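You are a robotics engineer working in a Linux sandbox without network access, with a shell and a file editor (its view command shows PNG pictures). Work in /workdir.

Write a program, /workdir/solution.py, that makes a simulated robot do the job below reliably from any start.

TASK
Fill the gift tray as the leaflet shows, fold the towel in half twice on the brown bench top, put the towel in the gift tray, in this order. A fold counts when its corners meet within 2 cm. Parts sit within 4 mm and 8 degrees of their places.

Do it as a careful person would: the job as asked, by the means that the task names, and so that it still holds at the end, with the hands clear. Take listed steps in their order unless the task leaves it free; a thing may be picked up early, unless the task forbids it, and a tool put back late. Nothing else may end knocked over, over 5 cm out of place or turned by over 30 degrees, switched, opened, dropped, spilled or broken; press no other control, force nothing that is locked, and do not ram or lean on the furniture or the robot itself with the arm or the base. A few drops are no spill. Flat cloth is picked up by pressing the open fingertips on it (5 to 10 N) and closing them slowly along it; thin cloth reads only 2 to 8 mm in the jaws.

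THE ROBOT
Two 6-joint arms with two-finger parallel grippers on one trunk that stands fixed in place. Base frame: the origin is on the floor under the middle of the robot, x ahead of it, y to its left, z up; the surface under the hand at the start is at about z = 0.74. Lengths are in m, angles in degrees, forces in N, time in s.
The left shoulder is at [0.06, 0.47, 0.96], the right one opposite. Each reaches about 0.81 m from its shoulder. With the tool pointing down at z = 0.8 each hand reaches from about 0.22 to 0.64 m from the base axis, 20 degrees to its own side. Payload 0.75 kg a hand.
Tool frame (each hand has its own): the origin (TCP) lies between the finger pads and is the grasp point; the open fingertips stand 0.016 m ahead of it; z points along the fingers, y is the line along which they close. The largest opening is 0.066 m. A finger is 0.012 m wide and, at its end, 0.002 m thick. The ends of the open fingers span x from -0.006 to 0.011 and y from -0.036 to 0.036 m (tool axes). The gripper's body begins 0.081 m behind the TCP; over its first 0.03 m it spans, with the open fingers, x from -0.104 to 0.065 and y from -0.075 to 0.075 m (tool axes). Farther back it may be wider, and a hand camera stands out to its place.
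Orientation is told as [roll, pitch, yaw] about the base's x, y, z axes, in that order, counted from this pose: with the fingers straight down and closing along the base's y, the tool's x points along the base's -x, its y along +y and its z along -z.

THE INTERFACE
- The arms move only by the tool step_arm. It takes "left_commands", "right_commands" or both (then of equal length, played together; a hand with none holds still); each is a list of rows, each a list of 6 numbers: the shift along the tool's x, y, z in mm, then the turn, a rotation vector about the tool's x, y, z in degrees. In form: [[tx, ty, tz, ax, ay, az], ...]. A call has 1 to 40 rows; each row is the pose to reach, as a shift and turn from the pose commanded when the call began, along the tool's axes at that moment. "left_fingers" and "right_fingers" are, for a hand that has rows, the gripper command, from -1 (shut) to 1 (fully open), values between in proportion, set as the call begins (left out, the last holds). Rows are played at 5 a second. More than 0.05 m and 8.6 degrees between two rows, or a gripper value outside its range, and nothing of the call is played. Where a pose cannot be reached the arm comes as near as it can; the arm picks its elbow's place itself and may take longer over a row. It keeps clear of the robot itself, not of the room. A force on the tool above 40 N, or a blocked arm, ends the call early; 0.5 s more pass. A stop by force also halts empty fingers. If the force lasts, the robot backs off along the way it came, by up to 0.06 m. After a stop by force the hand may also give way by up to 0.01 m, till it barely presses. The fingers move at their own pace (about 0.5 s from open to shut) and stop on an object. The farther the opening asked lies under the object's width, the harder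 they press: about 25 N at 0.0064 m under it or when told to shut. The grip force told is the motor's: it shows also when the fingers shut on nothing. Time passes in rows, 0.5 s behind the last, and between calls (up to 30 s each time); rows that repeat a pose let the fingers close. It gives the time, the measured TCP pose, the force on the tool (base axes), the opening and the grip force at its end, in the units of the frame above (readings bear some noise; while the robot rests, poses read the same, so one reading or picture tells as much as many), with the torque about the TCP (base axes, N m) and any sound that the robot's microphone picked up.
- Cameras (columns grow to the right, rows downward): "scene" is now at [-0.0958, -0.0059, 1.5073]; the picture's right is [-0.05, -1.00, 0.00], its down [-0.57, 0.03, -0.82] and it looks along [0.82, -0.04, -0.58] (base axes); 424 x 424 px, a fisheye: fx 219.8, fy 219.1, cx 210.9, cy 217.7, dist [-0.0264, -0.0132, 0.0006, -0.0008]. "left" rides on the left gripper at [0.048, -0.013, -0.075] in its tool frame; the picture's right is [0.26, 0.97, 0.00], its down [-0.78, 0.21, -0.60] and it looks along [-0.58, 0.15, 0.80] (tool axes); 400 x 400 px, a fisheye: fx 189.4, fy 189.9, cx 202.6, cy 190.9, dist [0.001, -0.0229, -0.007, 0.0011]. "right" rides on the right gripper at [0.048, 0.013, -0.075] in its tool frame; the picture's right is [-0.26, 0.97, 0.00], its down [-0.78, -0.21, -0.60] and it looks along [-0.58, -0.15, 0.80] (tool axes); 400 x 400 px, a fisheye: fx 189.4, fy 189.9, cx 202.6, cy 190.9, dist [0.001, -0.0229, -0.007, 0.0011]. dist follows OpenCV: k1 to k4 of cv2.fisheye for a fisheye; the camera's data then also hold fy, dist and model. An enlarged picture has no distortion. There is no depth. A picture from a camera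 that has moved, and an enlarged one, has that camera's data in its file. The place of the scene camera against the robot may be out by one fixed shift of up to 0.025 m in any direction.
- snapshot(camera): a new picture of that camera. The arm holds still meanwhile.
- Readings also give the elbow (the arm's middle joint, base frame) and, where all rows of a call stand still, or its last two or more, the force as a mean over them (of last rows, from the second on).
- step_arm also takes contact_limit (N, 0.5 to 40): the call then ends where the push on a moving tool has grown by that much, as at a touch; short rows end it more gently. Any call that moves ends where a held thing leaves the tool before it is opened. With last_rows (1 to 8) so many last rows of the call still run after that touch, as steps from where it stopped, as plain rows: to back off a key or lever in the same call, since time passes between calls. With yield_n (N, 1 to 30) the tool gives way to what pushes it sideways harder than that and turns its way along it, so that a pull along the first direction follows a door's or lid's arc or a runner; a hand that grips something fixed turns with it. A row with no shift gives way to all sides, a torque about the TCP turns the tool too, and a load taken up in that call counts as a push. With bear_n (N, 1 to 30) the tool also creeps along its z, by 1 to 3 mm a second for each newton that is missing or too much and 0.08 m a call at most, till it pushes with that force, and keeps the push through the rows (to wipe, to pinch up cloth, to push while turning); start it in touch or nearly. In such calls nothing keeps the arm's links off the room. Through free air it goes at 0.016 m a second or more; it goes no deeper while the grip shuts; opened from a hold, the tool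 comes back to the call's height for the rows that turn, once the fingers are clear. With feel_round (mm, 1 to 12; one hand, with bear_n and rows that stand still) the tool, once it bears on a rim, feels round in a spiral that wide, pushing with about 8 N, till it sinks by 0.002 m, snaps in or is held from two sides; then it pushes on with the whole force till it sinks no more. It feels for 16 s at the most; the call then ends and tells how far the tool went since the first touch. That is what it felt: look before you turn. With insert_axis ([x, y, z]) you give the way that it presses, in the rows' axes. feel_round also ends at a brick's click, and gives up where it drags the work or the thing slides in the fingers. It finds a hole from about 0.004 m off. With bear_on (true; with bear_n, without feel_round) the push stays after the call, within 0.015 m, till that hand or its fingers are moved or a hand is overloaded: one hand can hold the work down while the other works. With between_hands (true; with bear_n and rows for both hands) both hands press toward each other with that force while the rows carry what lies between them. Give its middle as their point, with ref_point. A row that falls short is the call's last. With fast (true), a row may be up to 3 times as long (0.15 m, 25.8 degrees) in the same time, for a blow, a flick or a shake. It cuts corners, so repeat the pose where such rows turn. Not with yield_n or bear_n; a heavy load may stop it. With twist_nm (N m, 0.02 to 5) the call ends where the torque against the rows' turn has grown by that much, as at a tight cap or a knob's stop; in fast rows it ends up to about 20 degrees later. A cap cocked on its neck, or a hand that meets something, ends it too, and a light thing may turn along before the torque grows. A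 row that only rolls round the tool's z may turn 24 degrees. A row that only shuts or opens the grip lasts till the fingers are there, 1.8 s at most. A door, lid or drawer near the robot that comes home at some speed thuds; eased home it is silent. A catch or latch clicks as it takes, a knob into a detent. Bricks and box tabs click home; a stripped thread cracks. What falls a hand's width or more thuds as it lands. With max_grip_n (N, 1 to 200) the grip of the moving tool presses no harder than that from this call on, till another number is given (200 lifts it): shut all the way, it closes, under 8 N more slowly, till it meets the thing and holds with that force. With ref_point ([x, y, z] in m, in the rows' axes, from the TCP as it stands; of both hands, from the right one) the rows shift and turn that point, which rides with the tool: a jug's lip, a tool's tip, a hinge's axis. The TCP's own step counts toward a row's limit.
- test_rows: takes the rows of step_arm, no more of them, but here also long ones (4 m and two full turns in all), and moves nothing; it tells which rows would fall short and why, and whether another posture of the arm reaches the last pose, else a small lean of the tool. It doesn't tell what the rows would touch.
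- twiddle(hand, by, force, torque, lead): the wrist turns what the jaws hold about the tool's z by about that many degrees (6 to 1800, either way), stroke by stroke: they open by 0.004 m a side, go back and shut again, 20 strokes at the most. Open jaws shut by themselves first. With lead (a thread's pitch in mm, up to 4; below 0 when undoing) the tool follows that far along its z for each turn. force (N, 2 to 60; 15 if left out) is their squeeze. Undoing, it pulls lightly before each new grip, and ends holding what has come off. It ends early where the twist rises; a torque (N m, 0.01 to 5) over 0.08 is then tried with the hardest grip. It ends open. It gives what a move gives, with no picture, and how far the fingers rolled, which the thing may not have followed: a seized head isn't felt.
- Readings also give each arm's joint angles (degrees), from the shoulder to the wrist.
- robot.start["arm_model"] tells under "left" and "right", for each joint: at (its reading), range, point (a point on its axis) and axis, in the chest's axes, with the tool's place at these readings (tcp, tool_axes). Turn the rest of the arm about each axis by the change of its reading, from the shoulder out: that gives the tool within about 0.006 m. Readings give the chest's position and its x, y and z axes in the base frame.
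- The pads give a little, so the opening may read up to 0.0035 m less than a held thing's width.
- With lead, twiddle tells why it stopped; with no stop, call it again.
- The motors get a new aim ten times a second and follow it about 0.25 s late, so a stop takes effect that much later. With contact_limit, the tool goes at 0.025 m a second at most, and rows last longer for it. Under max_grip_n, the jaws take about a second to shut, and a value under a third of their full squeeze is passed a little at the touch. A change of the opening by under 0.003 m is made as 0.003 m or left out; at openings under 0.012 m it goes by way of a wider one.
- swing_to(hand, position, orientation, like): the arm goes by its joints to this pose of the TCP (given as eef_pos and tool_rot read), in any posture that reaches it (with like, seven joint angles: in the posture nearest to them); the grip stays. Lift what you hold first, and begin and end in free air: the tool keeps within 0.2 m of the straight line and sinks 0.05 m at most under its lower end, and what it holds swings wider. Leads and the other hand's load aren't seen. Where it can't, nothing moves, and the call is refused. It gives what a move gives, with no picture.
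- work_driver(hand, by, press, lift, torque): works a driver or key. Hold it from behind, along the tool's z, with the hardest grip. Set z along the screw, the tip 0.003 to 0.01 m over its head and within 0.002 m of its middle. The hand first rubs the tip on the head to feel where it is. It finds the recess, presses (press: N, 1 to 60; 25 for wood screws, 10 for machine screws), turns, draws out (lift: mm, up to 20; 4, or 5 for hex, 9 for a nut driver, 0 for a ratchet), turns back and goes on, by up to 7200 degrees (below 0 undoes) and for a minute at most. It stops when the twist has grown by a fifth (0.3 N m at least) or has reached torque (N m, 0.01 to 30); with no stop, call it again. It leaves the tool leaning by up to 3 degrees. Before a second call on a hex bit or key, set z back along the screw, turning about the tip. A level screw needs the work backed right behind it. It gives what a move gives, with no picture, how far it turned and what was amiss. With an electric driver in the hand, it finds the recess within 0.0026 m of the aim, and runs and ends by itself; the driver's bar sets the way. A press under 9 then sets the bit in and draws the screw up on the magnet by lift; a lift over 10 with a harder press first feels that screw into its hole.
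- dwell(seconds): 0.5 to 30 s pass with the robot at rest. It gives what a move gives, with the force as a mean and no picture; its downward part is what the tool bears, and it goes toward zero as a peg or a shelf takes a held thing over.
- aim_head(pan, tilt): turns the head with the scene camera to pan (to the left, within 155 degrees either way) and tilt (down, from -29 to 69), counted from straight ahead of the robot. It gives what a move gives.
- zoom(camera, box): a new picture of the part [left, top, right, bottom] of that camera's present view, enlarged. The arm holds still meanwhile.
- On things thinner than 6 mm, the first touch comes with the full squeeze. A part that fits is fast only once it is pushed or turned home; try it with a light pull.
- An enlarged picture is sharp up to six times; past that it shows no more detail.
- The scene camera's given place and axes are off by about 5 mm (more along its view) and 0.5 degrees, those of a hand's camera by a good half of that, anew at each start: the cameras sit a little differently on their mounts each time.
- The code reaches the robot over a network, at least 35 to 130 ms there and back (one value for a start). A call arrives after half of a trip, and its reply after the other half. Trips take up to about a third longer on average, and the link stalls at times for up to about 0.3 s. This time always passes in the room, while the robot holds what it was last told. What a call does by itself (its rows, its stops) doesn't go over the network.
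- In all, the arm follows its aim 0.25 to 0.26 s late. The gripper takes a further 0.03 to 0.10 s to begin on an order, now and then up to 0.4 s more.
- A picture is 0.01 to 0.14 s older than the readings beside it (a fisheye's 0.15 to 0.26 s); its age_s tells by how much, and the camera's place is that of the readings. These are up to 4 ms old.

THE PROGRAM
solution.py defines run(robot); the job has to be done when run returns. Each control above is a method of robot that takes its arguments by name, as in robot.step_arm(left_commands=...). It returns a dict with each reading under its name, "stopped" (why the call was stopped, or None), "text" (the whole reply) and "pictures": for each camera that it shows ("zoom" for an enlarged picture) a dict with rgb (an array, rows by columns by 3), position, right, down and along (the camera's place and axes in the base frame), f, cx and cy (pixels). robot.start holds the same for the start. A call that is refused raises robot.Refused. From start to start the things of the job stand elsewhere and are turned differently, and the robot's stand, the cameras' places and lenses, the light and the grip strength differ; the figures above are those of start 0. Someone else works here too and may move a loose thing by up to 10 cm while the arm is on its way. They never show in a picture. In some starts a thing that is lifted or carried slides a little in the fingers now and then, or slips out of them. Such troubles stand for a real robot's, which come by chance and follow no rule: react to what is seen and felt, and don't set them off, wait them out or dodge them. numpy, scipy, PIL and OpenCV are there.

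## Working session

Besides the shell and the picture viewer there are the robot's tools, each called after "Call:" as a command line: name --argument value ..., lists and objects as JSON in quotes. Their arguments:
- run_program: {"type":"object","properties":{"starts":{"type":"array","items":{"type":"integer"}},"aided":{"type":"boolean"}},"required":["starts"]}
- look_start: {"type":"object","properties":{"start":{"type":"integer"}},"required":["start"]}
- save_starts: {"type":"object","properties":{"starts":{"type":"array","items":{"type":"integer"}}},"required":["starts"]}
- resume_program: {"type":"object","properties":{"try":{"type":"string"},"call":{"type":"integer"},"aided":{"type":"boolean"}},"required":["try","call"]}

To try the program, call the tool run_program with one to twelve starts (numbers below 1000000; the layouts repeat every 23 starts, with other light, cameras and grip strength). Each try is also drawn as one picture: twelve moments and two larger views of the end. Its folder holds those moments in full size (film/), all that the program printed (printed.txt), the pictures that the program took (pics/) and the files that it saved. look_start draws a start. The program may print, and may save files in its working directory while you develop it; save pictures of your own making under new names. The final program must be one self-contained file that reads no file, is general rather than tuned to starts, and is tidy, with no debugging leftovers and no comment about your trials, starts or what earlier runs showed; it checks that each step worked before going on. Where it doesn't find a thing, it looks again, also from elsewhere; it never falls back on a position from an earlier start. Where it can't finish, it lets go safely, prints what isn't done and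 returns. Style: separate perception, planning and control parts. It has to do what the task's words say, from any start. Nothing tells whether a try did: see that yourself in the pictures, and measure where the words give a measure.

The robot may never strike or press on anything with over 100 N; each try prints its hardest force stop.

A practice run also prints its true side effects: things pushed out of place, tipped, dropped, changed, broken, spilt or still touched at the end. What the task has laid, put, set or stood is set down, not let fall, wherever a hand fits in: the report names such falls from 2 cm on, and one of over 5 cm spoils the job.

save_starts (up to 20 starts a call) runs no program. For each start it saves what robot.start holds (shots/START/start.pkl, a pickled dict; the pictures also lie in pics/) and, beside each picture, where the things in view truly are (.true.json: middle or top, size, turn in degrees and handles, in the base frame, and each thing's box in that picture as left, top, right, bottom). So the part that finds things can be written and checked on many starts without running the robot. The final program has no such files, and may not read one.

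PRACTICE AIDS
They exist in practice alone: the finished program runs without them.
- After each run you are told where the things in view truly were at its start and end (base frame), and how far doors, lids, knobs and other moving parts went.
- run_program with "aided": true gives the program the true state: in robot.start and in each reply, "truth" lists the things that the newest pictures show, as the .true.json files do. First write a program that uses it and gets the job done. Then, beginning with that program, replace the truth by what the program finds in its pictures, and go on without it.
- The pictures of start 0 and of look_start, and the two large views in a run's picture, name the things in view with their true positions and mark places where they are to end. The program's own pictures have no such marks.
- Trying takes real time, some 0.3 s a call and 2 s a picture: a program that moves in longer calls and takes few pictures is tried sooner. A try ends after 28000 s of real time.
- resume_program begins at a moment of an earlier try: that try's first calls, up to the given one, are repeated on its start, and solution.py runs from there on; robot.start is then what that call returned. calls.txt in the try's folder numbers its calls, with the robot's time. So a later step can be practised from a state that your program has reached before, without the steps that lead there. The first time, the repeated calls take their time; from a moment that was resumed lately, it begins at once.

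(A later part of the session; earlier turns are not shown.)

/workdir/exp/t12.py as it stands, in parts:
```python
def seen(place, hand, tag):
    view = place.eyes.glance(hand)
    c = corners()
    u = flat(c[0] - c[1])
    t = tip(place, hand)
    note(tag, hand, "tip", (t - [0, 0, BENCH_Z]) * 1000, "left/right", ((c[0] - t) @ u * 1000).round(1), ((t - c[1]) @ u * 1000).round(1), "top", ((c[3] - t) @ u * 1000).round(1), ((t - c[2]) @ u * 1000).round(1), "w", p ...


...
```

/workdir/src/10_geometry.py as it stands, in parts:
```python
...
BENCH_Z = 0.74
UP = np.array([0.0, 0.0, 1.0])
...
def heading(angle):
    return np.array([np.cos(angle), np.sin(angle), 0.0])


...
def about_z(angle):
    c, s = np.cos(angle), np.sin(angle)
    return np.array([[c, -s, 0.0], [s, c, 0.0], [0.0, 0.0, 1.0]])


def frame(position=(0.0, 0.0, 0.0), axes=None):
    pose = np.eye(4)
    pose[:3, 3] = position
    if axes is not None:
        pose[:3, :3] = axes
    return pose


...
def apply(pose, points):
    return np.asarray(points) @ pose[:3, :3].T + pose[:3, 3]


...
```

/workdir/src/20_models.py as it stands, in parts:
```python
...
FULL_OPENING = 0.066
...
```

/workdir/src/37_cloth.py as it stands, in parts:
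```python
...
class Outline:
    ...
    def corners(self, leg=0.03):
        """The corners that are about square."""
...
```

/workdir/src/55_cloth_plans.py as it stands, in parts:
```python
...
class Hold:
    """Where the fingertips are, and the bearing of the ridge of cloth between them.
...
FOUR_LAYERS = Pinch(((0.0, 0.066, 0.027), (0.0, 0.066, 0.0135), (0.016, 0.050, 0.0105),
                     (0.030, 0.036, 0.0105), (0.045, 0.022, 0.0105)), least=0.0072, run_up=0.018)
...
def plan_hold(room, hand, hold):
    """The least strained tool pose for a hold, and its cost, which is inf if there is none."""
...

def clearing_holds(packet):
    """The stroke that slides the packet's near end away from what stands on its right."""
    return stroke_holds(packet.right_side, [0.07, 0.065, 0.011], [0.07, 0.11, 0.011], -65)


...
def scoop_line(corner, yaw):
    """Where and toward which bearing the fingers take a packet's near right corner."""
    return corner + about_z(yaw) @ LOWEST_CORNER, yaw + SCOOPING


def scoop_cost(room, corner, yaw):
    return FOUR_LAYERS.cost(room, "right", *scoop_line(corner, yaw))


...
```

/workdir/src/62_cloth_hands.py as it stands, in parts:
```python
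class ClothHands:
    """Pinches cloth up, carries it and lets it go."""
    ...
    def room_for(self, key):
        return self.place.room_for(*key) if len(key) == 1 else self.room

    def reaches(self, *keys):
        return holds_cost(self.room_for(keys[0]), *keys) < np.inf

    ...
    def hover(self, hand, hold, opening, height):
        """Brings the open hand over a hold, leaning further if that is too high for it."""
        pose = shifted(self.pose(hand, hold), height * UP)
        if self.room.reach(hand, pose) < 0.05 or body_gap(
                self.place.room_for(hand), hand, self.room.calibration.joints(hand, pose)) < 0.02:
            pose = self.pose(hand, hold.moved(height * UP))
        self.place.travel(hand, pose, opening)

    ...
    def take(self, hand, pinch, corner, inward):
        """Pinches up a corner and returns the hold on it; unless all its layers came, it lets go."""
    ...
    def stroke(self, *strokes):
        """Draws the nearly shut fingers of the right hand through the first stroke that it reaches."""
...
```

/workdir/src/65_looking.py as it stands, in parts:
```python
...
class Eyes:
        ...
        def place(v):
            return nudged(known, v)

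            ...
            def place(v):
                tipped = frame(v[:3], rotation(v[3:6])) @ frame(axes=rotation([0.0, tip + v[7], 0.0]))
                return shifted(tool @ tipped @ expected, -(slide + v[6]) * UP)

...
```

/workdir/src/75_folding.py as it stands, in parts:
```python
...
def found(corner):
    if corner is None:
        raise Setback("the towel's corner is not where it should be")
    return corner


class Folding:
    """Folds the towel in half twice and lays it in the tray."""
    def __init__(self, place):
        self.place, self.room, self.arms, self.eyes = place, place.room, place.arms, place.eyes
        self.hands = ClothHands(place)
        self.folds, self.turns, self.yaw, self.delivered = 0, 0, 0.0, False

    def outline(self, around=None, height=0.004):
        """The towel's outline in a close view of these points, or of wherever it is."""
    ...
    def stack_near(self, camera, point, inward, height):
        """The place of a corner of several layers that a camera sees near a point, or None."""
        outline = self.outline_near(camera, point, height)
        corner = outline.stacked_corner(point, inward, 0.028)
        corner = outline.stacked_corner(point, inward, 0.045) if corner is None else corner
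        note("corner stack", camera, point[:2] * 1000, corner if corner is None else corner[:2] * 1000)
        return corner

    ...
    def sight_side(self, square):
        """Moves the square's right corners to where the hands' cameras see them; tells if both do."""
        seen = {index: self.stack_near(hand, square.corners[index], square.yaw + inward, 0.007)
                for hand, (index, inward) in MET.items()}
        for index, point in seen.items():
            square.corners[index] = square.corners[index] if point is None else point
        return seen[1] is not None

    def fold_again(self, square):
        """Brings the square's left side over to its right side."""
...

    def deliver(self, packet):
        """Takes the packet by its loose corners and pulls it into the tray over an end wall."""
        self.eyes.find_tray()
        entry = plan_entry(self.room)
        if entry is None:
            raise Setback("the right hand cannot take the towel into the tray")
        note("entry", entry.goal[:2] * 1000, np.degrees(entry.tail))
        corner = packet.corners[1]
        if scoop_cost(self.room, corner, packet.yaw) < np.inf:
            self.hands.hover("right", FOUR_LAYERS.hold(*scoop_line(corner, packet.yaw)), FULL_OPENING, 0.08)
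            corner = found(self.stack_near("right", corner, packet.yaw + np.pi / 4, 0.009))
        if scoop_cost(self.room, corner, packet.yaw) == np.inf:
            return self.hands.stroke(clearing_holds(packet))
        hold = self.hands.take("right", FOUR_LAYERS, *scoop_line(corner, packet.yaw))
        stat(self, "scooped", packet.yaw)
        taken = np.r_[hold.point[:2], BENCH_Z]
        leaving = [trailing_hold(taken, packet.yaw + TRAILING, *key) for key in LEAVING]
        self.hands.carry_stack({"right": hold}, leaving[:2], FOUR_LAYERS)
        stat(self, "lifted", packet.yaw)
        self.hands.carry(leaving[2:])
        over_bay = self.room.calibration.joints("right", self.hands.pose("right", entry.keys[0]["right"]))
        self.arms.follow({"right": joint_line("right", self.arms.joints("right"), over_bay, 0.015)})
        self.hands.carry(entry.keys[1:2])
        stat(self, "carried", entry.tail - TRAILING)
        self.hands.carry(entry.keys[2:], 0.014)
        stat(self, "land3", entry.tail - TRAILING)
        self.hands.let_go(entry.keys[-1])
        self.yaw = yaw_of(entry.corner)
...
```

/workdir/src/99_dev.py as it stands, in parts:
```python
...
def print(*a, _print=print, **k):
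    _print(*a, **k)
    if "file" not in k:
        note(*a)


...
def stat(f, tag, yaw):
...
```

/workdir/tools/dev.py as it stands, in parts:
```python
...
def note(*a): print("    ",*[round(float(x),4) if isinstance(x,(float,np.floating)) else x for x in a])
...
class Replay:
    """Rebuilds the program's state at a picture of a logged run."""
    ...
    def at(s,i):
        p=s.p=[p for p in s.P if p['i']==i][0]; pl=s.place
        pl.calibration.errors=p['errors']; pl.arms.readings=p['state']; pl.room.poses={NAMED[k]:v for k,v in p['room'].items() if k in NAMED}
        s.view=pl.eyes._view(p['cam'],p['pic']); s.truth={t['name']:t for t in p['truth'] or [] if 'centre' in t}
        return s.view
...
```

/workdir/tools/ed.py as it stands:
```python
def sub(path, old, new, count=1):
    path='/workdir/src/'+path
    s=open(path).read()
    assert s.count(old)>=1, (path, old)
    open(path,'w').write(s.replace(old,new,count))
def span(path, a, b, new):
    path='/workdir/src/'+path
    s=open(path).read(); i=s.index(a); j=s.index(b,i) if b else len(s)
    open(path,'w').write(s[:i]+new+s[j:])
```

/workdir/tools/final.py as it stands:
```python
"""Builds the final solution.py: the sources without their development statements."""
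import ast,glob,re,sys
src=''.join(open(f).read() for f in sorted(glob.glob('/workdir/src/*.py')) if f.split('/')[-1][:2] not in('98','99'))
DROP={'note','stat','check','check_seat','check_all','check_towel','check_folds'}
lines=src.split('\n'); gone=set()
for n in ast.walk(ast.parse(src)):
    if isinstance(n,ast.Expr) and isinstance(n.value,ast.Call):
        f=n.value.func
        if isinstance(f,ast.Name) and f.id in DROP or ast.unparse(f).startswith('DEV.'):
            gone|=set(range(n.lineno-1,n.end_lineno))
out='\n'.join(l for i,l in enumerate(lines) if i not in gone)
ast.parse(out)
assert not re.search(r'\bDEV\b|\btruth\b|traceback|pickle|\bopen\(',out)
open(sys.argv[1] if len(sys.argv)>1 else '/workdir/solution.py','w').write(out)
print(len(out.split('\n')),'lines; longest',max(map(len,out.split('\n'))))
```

```bash
cd /workdir && ls tools; wc -c src/98_resume.py; cat src/99_dev.py | cut -c1-220; cat build.sh; cat tools/resume.py 2>/dev/null | cut -c1-200
```

```text
armerr.py
armfit.py
b.sh
bundle.py
crop.py
dev.py
ed.py
final.py
gaps.py
inhand.py
jerr.py
judge.py
l2.py
lag.py
lagfit.py
lay.py
layouts.pkl
lint.py
logs.py
look3.py
mkres.py
moments.txt
mont.py
multi.py
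n.sh
ol.py
plans.py
q.py
rd.py
refit.py
reg1.py
res.sh
s.sh
seq.py
servo.py
sheet.py
sums.py
t.py
tips.py
v.sh
whole.py
3832 src/98_resume.py


# ---- development only ----
import pickle, traceback, time, zlib
np.set_printoptions(precision=1, suppress=True, linewidth=170)
DEV = {"log": [], "t": 0.0, "truth": {}}


def note(*a):
    print("[%d %.0fs]" % (len(DEV["log"]) - 1, DEV["t"]), *[round(float(x), 4) if isinstance(x, (float, np.floating)) else x for x in a], file=DEV.setdefault("file", None) or DEV.__setitem__("file", open("notes.txt", "w"


def print(*a, _print=print, **k):
    _print(*a, **k)
    if "file" not in k:
        note(*a)


def true_of(thing):
    t = DEV["truth"].get(getattr(thing, "name", "gift tray"))
    if t is None:
        return None
    return frame(np.array(t["centre"]) - thing.middle, about_z(np.radians(t["yaw"]))), t.get("tilt")


def check(thing, pose):
    t = true_of(thing)
    if t:
        note("   truth-est", getattr(thing, "name", "tray"), (apply(t[0], thing.middle) - apply(pose, thing.middle)) * 1000,
             "" if getattr(thing, "round", False) else round(np.degrees(wrap(yaw_of(t[0]) - yaw_of(pose), np.pi)), 1), "tilt", t[1])


def check_seat(part):
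    t, tr = true_of(part), true_of(TRAY)
    if t and tr:
        d = inverse(tr[0] @ TRAY.seat(part)) @ t[0]
        note("   true in seat", part.name, d[:3, 3] * 1000, "" if part.round else round(np.degrees(wrap(yaw_of(d), np.pi)), 1), "tilt", t[1])


def check_towel():
    t = DEV["truth"].get("towel")
    if t:
        note("   towel", (np.array(t["own_corners"]) * 1000 - [0, 0, 740]).round().astype(int).tolist())


def check_folds():
    t = DEV["truth"].get("towel")
    if t:
        c = np.array(t["own_corners"])[:, :2] * 1000
        note("   GAPS 14 23 | 12 34 13 24", [round(np.linalg.norm(c[a] - c[b])) for a, b in ((0, 3), (1, 2), (0, 1), (2, 3), (0, 2), (1, 3))], "open", t.get("lies_open"), "top", t.get("top_z"))


def stat(f, tag, yaw):
    f.eyes.close_up("scene", f.eyes.around(TRAY, 0.05) if tag in ("land3", "end") else box_corners((0.24, -0.15, 0.74), (0.66, 0.3, 0.8)))
    t = DEV["truth"].get("towel")
    if t:
        c = np.array(t["own_corners"]) - [0, 0, BENCH_Z]
        if "order" not in DEV and tag in ("land1", "square", "packet"):
            local = c @ about_z(yaw)
            if tag == "packet":
                DEV["order"] = list(np.argsort(c[:, 2])[[3, 0, 1, 2]])
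            else:
                left, right = np.argsort(-local[:, 1]).reshape(2, 2)
                left, right = left[np.argsort(c[left, 2])], right[np.argsort(c[right, 2])]
                DEV["order"] = [left[0], right[0], right[1], left[1]]
        c = c[DEV.get("order", [0, 1, 2, 3])]
        mm = lambda v: (np.asarray(v) @ about_z(yaw) * 1000).round().astype(int).tolist()
        o = c[1] * [1, 1, 0]
        note("STAT", tag, round(np.degrees(yaw)), "c2", (c[1] * 1000).round().astype(int).tolist(), "c1", mm(c[0] - o), "c3", mm(c[2] - o), "c4", mm(c[3] - o), "tips", [mm(f.hands.tips(h) - o - BENCH_Z * UP) for h in HAN
             "gaps", [round(1000 * np.linalg.norm((c[a] - c[b])[:2])) for a, b in ((0, 3), (1, 2), (0, 1), (2, 3), (0, 2), (1, 3))])


def check_all(place):
    for k, v in place.calibration.errors.items():
        note("calib", k, np.r_[np.degrees(v[:6]), v[6:12] * 1000, np.degrees(v[12:])] if len(v) > 6 else v * 1000)
    for thing, pose in place.room.poses.items():
        if thing is not LEAFLET:
            check(thing, pose)


class Logged:
    def __init__(self, robot):
        self.robot, self.start, self.Refused = robot, robot.start, robot.Refused
        self.keep("start", {}, robot.start)

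    def keep(self, name, kw, r):
        DEV["t"] = r.get("time_s", DEV["t"])
        for t in r.get("truth") or []:
            if "centre" in t:
                DEV["truth"][t["name"]] = t
        r = dict(r)
        r["pictures"] = {c: {**p, "rgb": cv2.imencode(".png", np.asarray(p["rgb"]))[1]} for c, p in r.get("pictures", {}).items()}
        if DEV.get("place"):
            r["errors"] = {k: v.copy() for k, v in DEV["place"].calibration.errors.items()}
            r["command"] = {k: v.copy() for k, v in DEV["place"].arms.command.items()}
            r["extra"] = copy.deepcopy(DEV.get("extra"))
            r["room"] = {getattr(k, "name", "tray"): v.copy() for k, v in DEV["place"].room.poses.items()}
        DEV["log"].append((name, kw, r))

    def __getattr__(self, name):
        def call(**kw):
            r = getattr(self.robot, name)(**kw)
            self.keep(name, copy.deepcopy(kw), r)
            return r
        return call


_init = Workplace.__init__


def _logged_init(self, robot):
    _init(self, robot)
    DEV["place"] = self


Workplace.__init__ = _logged_init
_run = run


def resumed(robot):
    state = RESUME[min(RESUME, key=lambda k: abs(k[0] - robot.start["time_s"]) + 1000 * np.abs(np.subtract(k[1], robot.start["left_eef_pos"])).sum())]
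    DEV["log"][0][2]["base"] = state
    robot.start = {**robot.start, "pictures": {c: robot.snapshot(camera=c)["pictures"][c] for c in ("scene", *HANDS)}}
    place = Workplace(robot)
    place.calibration.mounts, place.calibration.errors = state["mounts"], state["errors"]
    named = {"tray": TRAY, **{p.name: p for p in (*PARTS, LEAFLET)}}
    place.room.poses = {named[k]: v for k, v in state["room"].items() if k in named}
    place.eyes.balances = dict(state["balances"])
    place.room.seated = [p for p in PARTS if p in place.room.poses and np.linalg.norm(difference(place.room.poses[p], place.room.poses[TRAY] @ TRAY.seat(p))[:3]) < 0.015]
    if state.get("command"):
        place.arms.command = dict(state["command"])
        for hand in HANDS:
            place.arms._learn(hand)
    DEV["extra"] = state.get("extra") or {}
    place.room.bench_edge = spot_bench_edge(place.eyes.glance("scene"))
    return place


def run(robot):
    t0 = time.time()
    try:
        if robot.start["time_s"] > 1:
            experiment(resumed(Logged(robot)))
        else:
            _run(Logged(robot))
    except Exception:
        print(" | ".join(l.strip()[20:] if "File" in l else l for l in traceback.format_exc().splitlines() if "File" in l or not l.startswith(" "))[-300:])
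    finally:
        note("real", time.time() - t0, "cpu", time.process_time())
        pickle.dump(DEV["log"], open("log.pkl", "wb"))
cd /workdir && cat src/*.py "$@" > solution.py && python3 -c "import solution" && wc -l solution.py
```

```bash
cd /workdir && cat tools/mkres.py tools/res.sh | cut -c1-250; tail -3 tools/moments.txt; ls *.py exp* 2>/dev/null | head -30
```

```text
# mkres.py run:call ... -> src/98_resume.py with the program's state at these calls
import sys,pickle,base64,zlib
exec(open('/workdir/tools/dev.py').read())
S={}
for a in sys.argv[1:]:
    run,call=a.split(':'); L=pickle.load(open(f'/workdir/runs/{run}/log.pkl','rb'))
    base=L[0][2].get('base')
    i=int(call)-(base['call'] if base else 0); r={}
    for e in L[:i+1]: r.update(e[2])
    mounts=base['mounts'] if base else {h:inverse(read_pose(L[0][2],h))@reported_pose(L[0][2]['pictures'][h]) for h in HANDS}
    if base: bal=base['balances']
    else: R=Replay(run); bal=R.bal
    S[(r['time_s'],tuple(r['left_eef_pos']))]=dict(errors=r['errors'],room=r['room'],mounts=mounts,balances=bal,call=int(call),command=r.get('command'),extra=r.get('extra'))
open('/workdir/src/98_resume.py','w').write('\n\nimport base64, pickle\nRESUME = pickle.loads(base64.b64decode(%r))\n'%base64.b64encode(pickle.dumps(S)).decode())
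print(list(S))
# res.sh run:call ... -> adds these moments to the resume table
cd /workdir; touch tools/moments.txt; for a in "$@"; do grep -qx "$a" tools/moments.txt || echo "$a" >> tools/moments.txt; done
python3 tools/mkres.py $(tail -14 tools/moments.txt) 010_start2:188 010_start3:229 010_start5:297 010_start7:213 >/dev/null
084_start38:277
084_start42:327
084_start32:311
exp_search.py
exp_search.py
solution.py

exp:
a1.py
a2.py
a3.py
a4.py
b1.py
d1.py
e1.py
e2.py
lib.py
p.py
q1.py
s1.py
s2.py
s3.py
slib.py
t1.py
t10.py
t11.py
t12.py
t2.py
t3.py
t4.py
t5.py
t6.py
t7.py
```

```bash
cd /workdir && grep -n "corner stack right" runs/101_start149/notes.txt runs/101_start145/notes.txt runs/095_start79/notes.txt | cut -c1-120; grep -h "STAT packet" runs/101_start149/notes.txt runs/101_start145/notes.txt runs/095_start79/notes.txt runs/101_start142/notes.txt | cut -c1-60; sed -n 436,441p runs/101_start149/calls.txt; grep -n "def travel" -A32 src/6*.py | cut -c1-170; grep -n "FINGER_ENDS =" -A4 src/*.py; grep -n "def sink" -A22 src/60_control.py
```

```text
runs/101_start149/notes.txt:337:[396 798s] corner stack right [270.  108.2] [277.3 109. ]
runs/101_start149/notes.txt:353:[420 845s] corner stack right [498.5 -31.1] [531.5 -42.2]
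runs/101_start149/notes.txt:370:[444 898s] corner stack right [535.7 -50.7] [550.1 -51.5]
runs/101_start149/notes.txt:379:[456 928s] corner stack right [463.  -39.5] [472.9 -42.4]
runs/101_start145/notes.txt:258:[295 580s] corner stack right [290.7  34.6] [297.   31.7]
runs/101_start145/notes.txt:274:[319 631s] corner stack right [532.2 -71. ] [553.3 -82.1]
runs/101_start145/notes.txt:291:[342 680s] corner stack right [553.1 -88.4] [560.9 -88.2]
runs/095_start79/notes.txt:288:[325 619s] corner stack right [271.3  87.5] [280.4  86. ]
runs/095_start79/notes.txt:304:[349 665s] corner stack right [499.4 -42. ] [497.2 -46.2]
runs/095_start79/notes.txt:321:[372 715s] corner stack right [505.7 -59.2] [505.  -55.8]
[440 888s] STAT packet 67 c2 [523, -33, 3] c1 [-4, -1, 21] c
[452 918s] STAT packet 50 c2 [453, -17, 3] c1 [-6, -1, 20] c
[338 671s] STAT packet 71 c2 [538, -80, 3] c1 [-1, -3, 28] c
[368 705s] STAT packet 59 c2 [492, -43, 3] c1 [15, -12, 19] 
[389 744s] STAT packet 73 c2 [515, -31, 3] c1 [5, 1, 29] c3 
436 887.4 s step_arm
437 888.2 s step_arm
438 888.5 s snapshot
439 888.7 s zoom
440 888.9 s zoom
441 889.1 s zoom
src/20_models.py:97:FINGER_ENDS = np.vstack([scattered(piece, 0.015) for piece in finger_pieces(0.04)[::2]])
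src/20_models.py-98-
src/20_models.py-99-
src/20_models.py-100-def forearm_points(hand, joints):
src/20_models.py-101-    """Points along the middle of an arm from its elbow to its gripper."""
165:    def sink(self, hand, pose, heights, tolerance=0.0):
166-        """Lowers the tool toward a pose by slow steps, till it is within `tolerance` of above it.
167-
168-        Steps that keep going down turn few joints back, so friction spoils them least.
169-        """
170-        self.drag = 0.0
171-        for height in heights:
172-            goal = shifted(pose, height * UP)
173-            self.line(hand, goal, max(0.002, 0.2 * self.miss(hand, goal)))
174-            self.drag = max(self.drag, self.push(hand))
175-            note("  sink", height, 1000 * difference(self.tool(hand), goal))
176-            if self.aside(hand, goal) < tolerance:
177-                break
178-
179-    def feel_down(self, hand, pose, heights):
180-        """Goes on from `sink` by short steps till something bears the tool; returns its height."""
181-        for height in heights:
182-            self.line(hand, shifted(pose, height * UP), 0.003, touching=True)
183-            reached = (self.tool(hand) - pose)[2, 3]
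184-            note("  feel", height, 1000 * difference(self.tool(hand), pose), self.push(hand), self.drag)
185-            if self.push(hand) > self.drag + 4.5 or reached > height + 0.006:
186-                break
187-        return reached
```

```bash
cd /workdir && cat > /tmp/e3.py <<'EOF'
exec(open('tools/ed.py').read())
sub('55_cloth_plans.py','''def clearing_holds(packet):''','''def evening_holds(corner, yaw, length):
    """The push with the flat of a finger on the layer that stands out at the packet's loose corners."""
    origin, finger = frame(corner, about_z(yaw)), 0.009
    return [{"right": Hold(apply(origin, [0.02, aside - finger, height]), yaw - 0.2, strict=height < 0.03)}
            for aside, height in ((-0.014, 0.06), (-0.014, 0.028), (-0.014, 0.005), (length, 0.005),
                                  (length - 0.012, 0.008), (length - 0.016, 0.07))]


def clearing_holds(packet):''')
sub('75_folding.py','''        self.folds, self.turns, self.yaw, self.delivered = 0, 0, 0.0, False
''','''        self.folds, self.turns, self.yaw, self.delivered = 0, 0, 0.0, False
        self.lower_corner = None
''')
sub('75_folding.py','''            square.corners[index] = square.corners[index] if point is None else point
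        return seen[1] is not None
''','''            square.corners[index] = square.corners[index] if point is None else point
        self.lower_corner = seen[1]
        return seen[1] is not None
''')
sub('75_folding.py','''    def deliver(self, packet):
''','''    def excess(self, corner, yaw):
        """How far the packet's upper half stands out past where its lower corner was seen; told once."""
        lower, self.lower_corner = self.lower_corner, None
        return 0.0 if lower is None else float((lower - corner) @ heading(yaw + np.pi / 2))

    def deliver(self, packet):
''')
sub('75_folding.py','''            corner = found(self.stack_near("right", corner, packet.yaw + np.pi / 4, 0.009))
        if scoop_cost(self.room, corner, packet.yaw) == np.inf:
            return self.hands.stroke(clearing_holds(packet))
''','''            corner = found(self.stack_near("right", corner, packet.yaw + np.pi / 4, 0.009))
        excess = self.excess(corner, packet.yaw)
        evening = evening_holds(corner, packet.yaw, min(excess, 0.03))
        note("excess", excess, self.hands.reaches(*evening))
        if excess > 0.007 and self.hands.reaches(*evening):
            return self.hands.stroke(evening)
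        corner = corner + 0.5 * np.clip(excess, -0.007, 0.02) * heading(packet.yaw + np.pi / 2)
        if scoop_cost(self.room, corner, packet.yaw) == np.inf:
            return self.hands.stroke(clearing_holds(packet))
''')
EOF
python3 /tmp/e3.py; sh tools/res.sh 101_start149:437 101_start145:335 095_start79:365; sed -n 333,338p runs/101_start145/calls.txt; sed -n 363,368p runs/095_start79/calls.txt
cat > exp/u1.py <<'EOF'


def experiment(place):
    f = Folding(place)
    t = DEV["t"]
    f.folds = 2
    f.yaw, p = {888: (67, (531.5, -42.2)), 670: (71, (553.3, -82.1)), 704: (59, (497.2, -46.2))}[min((888, 670, 704), key=lambda k: abs(k - t))]
    f.yaw, f.lower_corner = np.radians(f.yaw), np.array([p[0] / 1000, p[1] / 1000, BENCH_Z])
    DEV["order"] = None
    del DEV["order"]
    f.run()
EOF
sh build.sh exp/u1.py
cat > /tmp/chk.py <<'EOF'
exec(open('tools/dev.py').read())
for run,i,c,yaw in (('101_start149',444,(550.1,-51.5),67),('101_start145',342,(560.9,-88.2),71),('095_start79',372,(505,-55.8),59)):
    R=Replay(run); R.at(i); room=R.place.room; room.bench_edge=0.24
    h=ClothHands(R.place)
    ev=evening_holds(np.array([c[0]/1000,c[1]/1000,BENCH_Z]),np.radians(yaw),0.015)
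    for k in ev:
        p,cost=plan_hold(R.place.room_for('right'),'right',k['right']); print(run,cost,None if p is None else np.degrees(np.arccos(-p[2,2])))
EOF
python3 /tmp/chk.py
```

```text
333 658.9 s step_arm
334 662.2 s step_arm
335 670.7 s step_arm
336 670.8 s snapshot
337 671.1 s zoom
338 671.3 s zoom
363 693.1 s step_arm
364 696.5 s step_arm
365 705.1 s step_arm
366 705.2 s snapshot
367 705.4 s zoom
368 705.5 s zoom
3329 solution.py
101_start149 0.098008935969511 36.0
101_start149 0.28506893103621717 29.999999999999993
101_start149 inf None
101_start149 1.3847367664082737 24.000000000000004
101_start149 1.2520516075708406 26.999999999999996
101_start149 0.0792908808501472 32.99999999999999
101_start145 0.06998945085061066 29.999999999999993
101_start145 0.1280492084936972 36.0
101_start145 0.17469504249299472 39.0
101_start145 0.11737648294854312 32.99999999999999
101_start145 0.13177830628179812 36.0
101_start145 0.05439125738169447 26.999999999999996
095_start79 0.04250465899605615 24.000000000000004
095_start79 0.0622528914873231 29.999999999999993
095_start79 0.08599279295117952 29.999999999999993
095_start79 0.07178009672860831 26.999999999999996
095_start79 0.07193730823702783 29.999999999999993
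095_start79 0.03577196701424157 24.000000000000004
```

```bash
cd /workdir && cat > /tmp/e4.py <<'EOF'
exec(open('tools/ed.py').read())
sub('75_folding.py','''        self.lower_corner = None
''','''        self.lower_corner, self.overshoot = None, 0.0
''')
span('75_folding.py','    def excess(self, corner, yaw):','    def deliver(self, packet):','''    def sight_packet(self, packet):
        """The packet's loose corners, seen from close by if the right hand gets there.

        The first sighting after the fold also tells how far the upper half overshot the lower one.
        """
        corner, lower, self.lower_corner = packet.corners[1], self.lower_corner, None
        for lift in (0.0, 0.05):
            hold = FOUR_LAYERS.hold(*scoop_line(corner + lift * UP, packet.yaw))
            if self.hands.reaches({"right": hold}):
                self.hands.hover("right", hold, FULL_OPENING, 0.08 - lift)
                corner = found(self.stack_near("right", corner, packet.yaw + np.pi / 4, 0.009))
                if lower is not None:
                    self.overshoot = np.clip((lower - corner) @ heading(packet.yaw + np.pi / 2), -0.007, 0.03)
                break
        return corner

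    def take_packet(self, packet):
        """Scoops the packet up and returns the hold; None if it had to be moved or evened up first."""
        corner = self.sight_packet(packet)
        note("overshoot", self.overshoot)
        if scoop_cost(self.room, corner, packet.yaw) == np.inf:
            return self.hands.stroke(clearing_holds(packet))
        overshoot, self.overshoot = self.overshoot, 0.0
        evening = evening_holds(corner, packet.yaw, overshoot)
        if overshoot > 0.007 and self.hands.reaches(*evening):
            return self.hands.stroke(evening)
        corner = corner + 0.5 * overshoot * heading(packet.yaw + np.pi / 2)
        return self.hands.take("right", FOUR_LAYERS, *scoop_line(corner, packet.yaw))

''')
span('75_folding.py','''        corner = packet.corners[1]
        if scoop_cost(self.room, corner, packet.yaw) < np.inf:''','        stat(self, "scooped", packet.yaw)','''        hold = self.take_packet(packet)
        if hold is None:
            return
''')
EOF
python3 /tmp/e4.py; sh build.sh exp/u1.py; sed -n '/def deliver/,/def sight_overhang/p' src/75_folding.py | head -20
```

```text
3343 solution.py
    def deliver(self, packet):
        """Takes the packet by its loose corners and pulls it into the tray over an end wall."""
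        self.eyes.find_tray()
        entry = plan_entry(self.room)
        if entry is None:
            raise Setback("the right hand cannot take the towel into the tray")
        note("entry", entry.goal[:2] * 1000, np.degrees(entry.tail))
        hold = self.take_packet(packet)
        if hold is None:
            return
        stat(self, "scooped", packet.yaw)
        taken = np.r_[hold.point[:2], BENCH_Z]
        leaving = [trailing_hold(taken, packet.yaw + TRAILING, *key) for key in LEAVING]
        self.hands.carry_stack({"right": hold}, leaving[:2], FOUR_LAYERS)
        stat(self, "lifted", packet.yaw)
        self.hands.carry(leaving[2:])
        over_bay = self.room.calibration.joints("right", self.hands.pose("right", entry.keys[0]["right"]))
        self.arms.follow({"right": joint_line("right", self.arms.joints("right"), over_bay, 0.015)})
        self.hands.carry(entry.keys[1:2])
        stat(self, "carried", entry.tail - TRAILING)
```

Call:
resume_program --try "101_start149" --call 437 --aided true

```text
start 149: the program ran to its end; ended at 999 s after 56 calls; force stops 0; side effects: none; picture: runs/103_start149/film.png
truly, at the start (base frame, m): gift tray middle [0.489, -0.276, 0.76], turned -159.0 degrees; hair mask jar middle [0.309, -0.003, 0.765], turned -157.0 degrees; shampoo bar box middle [0.361, 0.098, 0.775], turned 6.0 degrees; hair oil bottle middle [0.692, 0.11, 0.785], turned -28.0 degrees; hair tie box middle [0.559, 0.016, 0.78], turned 94.0 degrees; hair mist bottle middle [0.582, 0.088, 0.789], turned -115.0 degrees; conditioner bottle middle [0.481, -0.038, 0.799], turned 172.0 degrees; towel middle [0.417, 0.367, 0.758], its own corners [[0.304, 0.456, 0.743], [0.422, 0.387, 0.743], [0.578, 0.286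, 0.743], [0.34, 0.218, 0.743]], 37% lying open; brown bench top top [0.605, 0.12, 0.74], turned -90.0 degrees; gift tray top [0.458, -0.288, 0.744], turned -159.0 degrees
truly, at the end (base frame, m): gift tray middle [0.487, -0.277, 0.76], turned -159.0 degrees; hair mask jar middle [0.527, -0.132, 0.769], turned 146.0 degrees; shampoo bar box middle [0.546, -0.184, 0.779], turned 21.0 degrees; hair oil bottle middle [0.562, -0.229, 0.789], turned -61.0 degrees; hair tie box middle [0.579, -0.273, 0.784], turned 20.0 degrees; hair mist bottle middle [0.596, -0.315, 0.793], turned 152.0 degrees; conditioner bottle middle [0.613, -0.364, 0.803], turned 134.0 degrees; towel middle [0.468, -0.306, 0.756], its own corners [[0.574, -0.378, 0.762], [0.568, -0.371, 0.747], [0.572, -0.359, 0.747], [0.578, -0.37, 0.771]], 28% lying open; brown bench top top [0.605, 0.12, 0.74], turned -90.0 degrees; gift tray top [0.456, -0.289, 0.744], turned -159.0 degrees; sun fluid box middle [0.535, -0.72, 0.789], turned -75.0 degrees; wide lock lid middle [0.45, -0.795, 0.757], turned -99.0 degrees; tall security case middle [0.555, -0.81, 0.783], turned -78.0 degrees
```

```bash
cd /workdir; cut -c1-200 runs/103_start149/notes.txt | grep -v "sink\|towel \[" | head -50
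```

```text
[6 888s] SHAPE 2 0.0345 (array([403.6,   3.8, 536.2, -50.1, 627.3, 176.6, 500.5, 230.5]), array([143.1, 244.2, 137.8, 246.6]), 67)
[7 888s] STAT packet 67 c2 [523, -33, 3] c1 [-4, -1, 21] c3 [1, -7, 8] c4 [-2, -28, 18] tips [] [0.0332, 0.012] gaps [27, 7, 4, 21, 8, 28]
[8 888s] find tray (205, 205, array([-0.4,  0.2, -1.1,  1.2, -1.9,  0. ]))
[8 888s] entry [ 502.5 -348.7] 124.6026
[11 899s] corner stack right [536.2 -50.1] [546.2 -50.2]
[11 899s] overshoot 0.0166
[16 910s]   pressed right -6.5201 [ 1.4 -6.3  3. ] tilt 29.7922 reach 11.1031
[22 920s]   pressed right -0.5828 [2.1 0.1 3. ] tilt 29.7922 reach 11.1031
[27 931s]   pinched right 0.0104
[30 934s] STAT scooped 67 c2 [506, 18, 13] c1 [-11, -11, 39] c3 [3, -9, 19] c4 [-3, -26, 16] tips [[5, -3, 15]] [0.0332, 0.0102] gaps [17, 9, 15, 18, 13, 26]
[31 938s]   at [(9, 0.01, [515, 48, 133])]
[32 938s] STAT lifted 67 c2 [511, 46, 130] c1 [-16, -12, 154] c3 [1, -8, 136] c4 [-3, -26, 132] tips [[4, -3, 133]] [0.0332, 0.01] gaps [19, 8, 20, 19, 17, 26]
[33 944s]   at [(17, 0.01, [516, 52, 381])]
[35 953s]   at [(24, 0.009, [332, -101, 260])]
[36 953s] STAT carried 111 c2 [330, -101, 263] c1 [19, 0, 288] c3 [7, -6, 267] c4 [6, -23, 276] tips [] [0.0332, 0.009] gaps [26, 9, 19, 17, 13, 24]
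[38 963s]   at [(26, 0.0088, [508, -353, 18])]
[39 963s] STAT land3 111 c2 [511, -355, 21] c1 [5, -5, 51] c3 [6, -7, 27] c4 [3, -24, 31] tips [[3, 2, 18]] [0.0332, 0.0088] gaps [18, 9, 8, 17, 1, 24]
[42 970s]   at [(19, 0.033, [512, -355, 103])]
[43 970s] STAT in 111 c2 [555, -371, 7] c1 [-10, 2, 20] c3 [9, -10, 12] c4 [-8, -22, 27] tips [[30, 35, 103]] [0.0332, 0.033] gaps [23, 13, 10, 21, 22, 23]
[46 975s] tray 175 181 [-0.6  0.6  0.9  1.5 -1.   2.7]
[46 975s]   fold  0.0188 true [[2, 19, 20], [12, 18, 7], [21, 8, 12], [4, -4, 27]]
[48 982s]   at [(33, 0.012, [486, -357, 18])]
[49 987s]   at [(26, 0.012, [510, -355, 87])]
[52 992s] tray 170 182 [ 0.1 -0.   1.   1.6 -1.  -0.3]
[52 992s]   fold  -0.0001 true [[-1, 2, 22], [7, 6, 7], [17, -2, 7], [5, -4, 31]]
[55 998s] SHAPE 2 0.035 (array([ 485.4, -459.7,  595.7, -380.3,  455.4, -160.3,  344.4, -236.5]), array([135.9, 261. , 134.7, 264. ]), 122)
[56 998s] STAT end 111 c2 [568, -371, 7] c1 [-9, -3, 22] c3 [10, -8, 7] c4 [-3, -10, 31] tips [] [0.0332, 0.012] gaps [9, 13, 9, 13, 19, 10]
[56 998s] bay 0.0106
[56 998s] real 179.9484 cpu 2.836
```

```bash
cd /workdir && cat > /tmp/e5.py <<'EOF'
exec(open('tools/ed.py').read())
sub('75_folding.py','''        self.lower_corner, self.overshoot = None, 0.0
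''','''        self.lower_corner, self.overshoot, self.cleared = None, 0.0, False
''')
span('75_folding.py','''        if scoop_cost(self.room, corner, packet.yaw) == np.inf:
            return self.hands.stroke(clearing_holds(packet))''','''        corner = corner + 0.5''','''        evening = evening_holds(corner, packet.yaw, self.overshoot) if self.overshoot > 0.007 else []
        hemmed_in = bool(evening) and not self.hands.reaches(*evening)
        if scoop_cost(self.room, corner, packet.yaw) == np.inf or (hemmed_in and not self.cleared):
            self.cleared = True
            return self.hands.stroke(clearing_holds(packet))
        overshoot, self.overshoot = self.overshoot, 0.0
        if evening and not hemmed_in:
            return self.hands.stroke(evening)
''')
EOF
python3 /tmp/e5.py; sh build.sh exp/u1.py
```

```text
3345 solution.py
```

Call:
resume_program --try "101_start149" --call 437 --aided true

```text
start 149: the program ran to its end; ended at 1051 s after 73 calls; force stops 0; side effects: none; picture: runs/104_start149/film.png
truly, at the start (base frame, m): gift tray middle [0.489, -0.276, 0.76], turned -159.0 degrees; hair mask jar middle [0.309, -0.003, 0.765], turned -157.0 degrees; shampoo bar box middle [0.361, 0.098, 0.775], turned 6.0 degrees; hair oil bottle middle [0.692, 0.11, 0.785], turned -28.0 degrees; hair tie box middle [0.559, 0.016, 0.78], turned 94.0 degrees; hair mist bottle middle [0.582, 0.088, 0.789], turned -115.0 degrees; conditioner bottle middle [0.481, -0.038, 0.799], turned 172.0 degrees; towel middle [0.417, 0.367, 0.758], its own corners [[0.304, 0.456, 0.743], [0.422, 0.387, 0.743], [0.578, 0.286, 0.743], [0.34, 0.218, 0.743]], 37% lying open; brown bench top top [0.605, 0.12, 0.74], turned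 -90.0 degrees; gift tray top [0.458, -0.288, 0.744], turned -159.0 degrees
truly, at the end (base frame, m): gift tray middle [0.487, -0.277, 0.76], turned -159.0 degrees; hair mask jar middle [0.527, -0.132, 0.769], turned 146.0 degrees; shampoo bar box middle [0.546, -0.184, 0.779], turned 21.0 degrees; hair oil bottle middle [0.562, -0.229, 0.789], turned -61.0 degrees; hair tie box middle [0.579, -0.273, 0.784], turned 20.0 degrees; hair mist bottle middle [0.596, -0.315, 0.793], turned 152.0 degrees; conditioner bottle middle [0.613, -0.364, 0.803], turned 134.0 degrees; towel middle [0.477, -0.295, 0.757], its own corners [[0.575, -0.373, 0.787], [0.57, -0.377, 0.755], [0.577, -0.377, 0.754], [0.578, -0.371, 0.749]], 27% lying open; brown bench top top [0.605, 0.12, 0.74], turned -90.0 degrees; gift tray top [0.456, -0.289, 0.744], turned -159.0 degrees; sun fluid box middle [0.535, -0.72, 0.789], turned -75.0 degrees; wide lock lid middle [0.45, -0.795, 0.757], turned -99.0 degrees; tall security case middle [0.555, -0.81, 0.783], turned -78.0 degrees
```

```bash
cd /workdir; cut -c1-200 runs/104_start149/notes.txt | grep -v "sink\|towel \[\|tray\|entry" | head -50
```

```text
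[6 888s] SHAPE 2 0.0345 (array([403.7,   3.9, 536.3, -50.1, 627.3, 176.5, 500.5, 230.6]), array([143.2, 244.2, 137.9, 246.5]), 67)
[7 888s] STAT packet 67 c2 [523, -33, 3] c1 [-4, -1, 21] c3 [1, -7, 8] c4 [-2, -28, 18] tips [] [0.0332, 0.012] gaps [27, 7, 4, 21, 8, 28]
[11 899s] corner stack right [536.3 -50.1] [548.  -50.8]
[11 899s] overshoot 0.0185
[13 904s]   at [(11, 0.0114, [506, 38, 16])]
[14 909s]   at [(11, 0.0116, [451, 58, 75])]
[18 919s] SHAPE 2 0.0345 (array([351. ,  52.4, 462.2, -39.6, 617.5, 152.5, 515.7, 238.6]), array([144.3, 247. , 133.4, 248.6]), 50)
[19 919s] STAT packet 50 c2 [453, -18, 3] c1 [-5, 0, 20] c3 [1, -7, 8] c4 [-2, -27, 18] tips [] [0.0332, 0.0116] gaps [27, 7, 5, 20, 9, 27]
[23 929s] corner stack right [462.2 -39.6] [471.6 -42.1]
[23 929s] overshoot 0.0185
[25 937s]   at [(12, 0.0118, [501, -42, 5])]
[26 942s]   at [(13, 0.0118, [488, -32, 65])]
[29 951s] SHAPE 2 0.0344 (array([350.3,  57. , 458.1, -39.1, 618.3, 151.3, 516.9, 238.1]), array([144.4, 248.8, 133.5, 246. ]), 49)
[30 951s] STAT packet 49 c2 [447, -13, 3] c1 [-7, -2, 19] c3 [-1, -9, 5] c4 [-4, -29, 15] tips [] [0.0332, 0.0118] gaps [27, 9, 8, 20, 9, 29]
[34 962s] corner stack right [458.1 -39.1] [464.5 -39.1]
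[34 962s] overshoot 0.0
[39 972s]   pressed right -5.8184 [ 4.1 -6.1  2.8] tilt 26.8041 reach 17.7439
[44 983s]   pinched right 0.0086
[47 986s] STAT scooped 49 c2 [440, 27, 13] c1 [-6, -19, 46] c3 [4, -5, 15] c4 [7, -22, 29] tips [[14, -11, 15]] [0.0332, 0.0084] gaps [14, 6, 20, 17, 17, 23]
[48 990s]   at [(16, 0.0082, [469, 56, 137])]
[49 990s] STAT lifted 49 c2 [452, 53, 135] c1 [-6, -23, 167] c3 [4, -5, 137] c4 [8, -24, 149] tips [[13, -11, 137]] [0.0332, 0.0082] gaps [14, 6, 24, 20, 21, 25]
[50 996s]   at [(18, 0.008, [473, 57, 384])]
[52 1004s]   at [(23, 0.0076, [331, -100, 259])]
[53 1004s] STAT carried 111 c2 [322, -107, 267] c1 [24, 4, 292] c3 [3, -4, 266] c4 [20, -15, 277] tips [] [0.0332, 0.0076] gaps [19, 5, 24, 20, 23, 25]
[55 1015s]   at [(26, 0.0076, [506, -351, 18])]
[56 1015s] STAT land3 111 c2 [503, -361, 24] c1 [5, -3, 58] c3 [4, -4, 25] c4 [14, -17, 39] tips [[9, -6, 18]] [0.0332, 0.0076] gaps [16, 5, 6, 17, 1, 22]
[59 1022s]   at [(19, 0.0328, [513, -355, 103])]
[60 1022s] STAT in 111 c2 [541, -385, 7] c1 [-1, -3, 25] c3 [-2, -12, 8] c4 [1, -28, 14] tips [[38, 16, 103]] [0.0332, 0.0328] gaps [25, 12, 3, 17, 9, 28]
[63 1027s]   fold  0.0366 true [[3, 33, 25], [4, 36, 7], [1, 24, 8], [5, 7, 14]]
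[65 1033s]   at [(35, 0.0116, [468, -359, 17])]
[66 1039s]   at [(25, 0.0116, [510, -355, 88])]
[69 1044s]   fold  -0.0071 true [[3, 0, 47], [1, 6, 15], [-1, -1, 14], [4, -4, 9]]
[72 1050s] SHAPE 2 0.0346 (array([ 484.2, -439.4,  601.6, -392.5,  476.2, -147.1,  356.5, -221.6]), array([126.4, 275.6, 141. , 252.5]), 119)
[73 1050s] STAT end 111 c2 [570, -377, 15] c1 [2, -6, 47] c3 [-2, -7, 14] c4 [3, -10, 9] tips [] [0.0332, 0.0116] gaps [4, 7, 6, 6, 4, 10]
[73 1050s] bay 0.0154
[73 1050s] real 217.547 cpu 3.684
```

```bash
cd /workdir && cat > /tmp/e6.py <<'EOF'
exec(open('tools/ed.py').read())
span('55_cloth_plans.py','def evening_holds(corner, yaw, length):','def clearing_holds(packet):','')
sub('75_folding.py','''        self.lower_corner, self.overshoot, self.cleared = None, 0.0, False
''','''        self.lower_corner, self.overshoot = None, 0.0
''')
span('75_folding.py','    def sight_packet(self, packet):','    def deliver(self, packet):','''    def sight_packet(self, packet):
        """The packet's loose corners as the right hand is to take them, seen from close by if it gets there.

        The lowest corner is hidden by now, so where it was seen before the fold counts by half.
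        """
        corner, lower, self.lower_corner = packet.corners[1], self.lower_corner, None
        aside = heading(packet.yaw + np.pi / 2)
        if scoop_cost(self.room, corner, packet.yaw) < np.inf:
            self.hands.hover("right", FOUR_LAYERS.hold(*scoop_line(corner, packet.yaw)), FULL_OPENING, 0.08)
            corner = found(self.stack_near("right", corner, packet.yaw + np.pi / 4, 0.009))
            if lower is not None:
                self.overshoot = np.clip((lower - corner) @ aside, -0.005, 0.02)
        note("overshoot", self.overshoot)
        return corner + self.overshoot / 2 * aside

''')
sub('75_folding.py','''        hold = self.take_packet(packet)
        if hold is None:
            return
''','''        corner = self.sight_packet(packet)
        if scoop_cost(self.room, corner, packet.yaw) == np.inf:
            return self.hands.stroke(clearing_holds(packet))
        hold = self.hands.take("right", FOUR_LAYERS, *scoop_line(corner, packet.yaw))
''')
EOF
python3 /tmp/e6.py; diff -r src_bak_ctx16a src -x 98_resume.py; python3 tools/final.py; python3 tools/lint.py;  awk 'length>110 {print FNR": "$0}' solution.py; grep -n "LOWEST_CORNER, GRIP" src_bak_ctx15a/55_cloth_plans.py
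```

```text
diff -r -x 98_resume.py src_bak_ctx16a/62_cloth_hands.py src/62_cloth_hands.py
147c147,148
<             key[hand] = Hold(np.array([x, y, BENCH_Z + 0.03]), bearing(self.arms.tool(hand)[:3, 1]) - np.pi / 2)
---
>             yaw = bearing(self.arms.tool(hand)[:3, 1]) - np.pi / 2
>             key[hand] = Hold(np.array([x, y, BENCH_Z + 0.03]), yaw)
diff -r -x 98_resume.py src_bak_ctx16a/75_folding.py src/75_folding.py
19a20
>         self.lower_corner, self.overshoot = None, 0.0
169a171
>         self.lower_corner = seen[1]
194a197,211
>     def sight_packet(self, packet):
>         """The packet's loose corners as the right hand is to take them, seen from close by if it gets there.
> 
>         The lowest corner is hidden by now, so where it was seen before the fold counts by half.
>         """
>         corner, lower, self.lower_corner = packet.corners[1], self.lower_corner, None
>         aside = heading(packet.yaw + np.pi / 2)
>         if scoop_cost(self.room, corner, packet.yaw) < np.inf:
>             self.hands.hover("right", FOUR_LAYERS.hold(*scoop_line(corner, packet.yaw)), FULL_OPENING, 0.08)
>             corner = found(self.stack_near("right", corner, packet.yaw + np.pi / 4, 0.009))
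>             if lower is not None:
>                 self.overshoot = np.clip((lower - corner) @ aside, -0.005, 0.02)
>         note("overshoot", self.overshoot)
>         return corner + self.overshoot / 2 * aside
> 
202,205c219
<         corner = packet.corners[1]
<         if scoop_cost(self.room, corner, packet.yaw) < np.inf:
<             self.hands.hover("right", FOUR_LAYERS.hold(*scoop_line(corner, packet.yaw)), FULL_OPENING, 0.08)
<             corner = found(self.stack_near("right", corner, packet.yaw + np.pi / 4, 0.009))
---
>         corner = self.sight_packet(packet)
3106 lines; longest 110
unused globals ['Chain', 'run']
unused methods []
unread attributes set()
unread class constants set()
200:LOWEST_CORNER, GRIP_INSET = np.array([[0.003, 0.008, 0.0], [0.052, 0.049, 0.0]])
```

```bash
cd /workdir && cp solution.py /workdir/final_ctx16b.py && sh build.sh
```

```text
3311 solution.py
```

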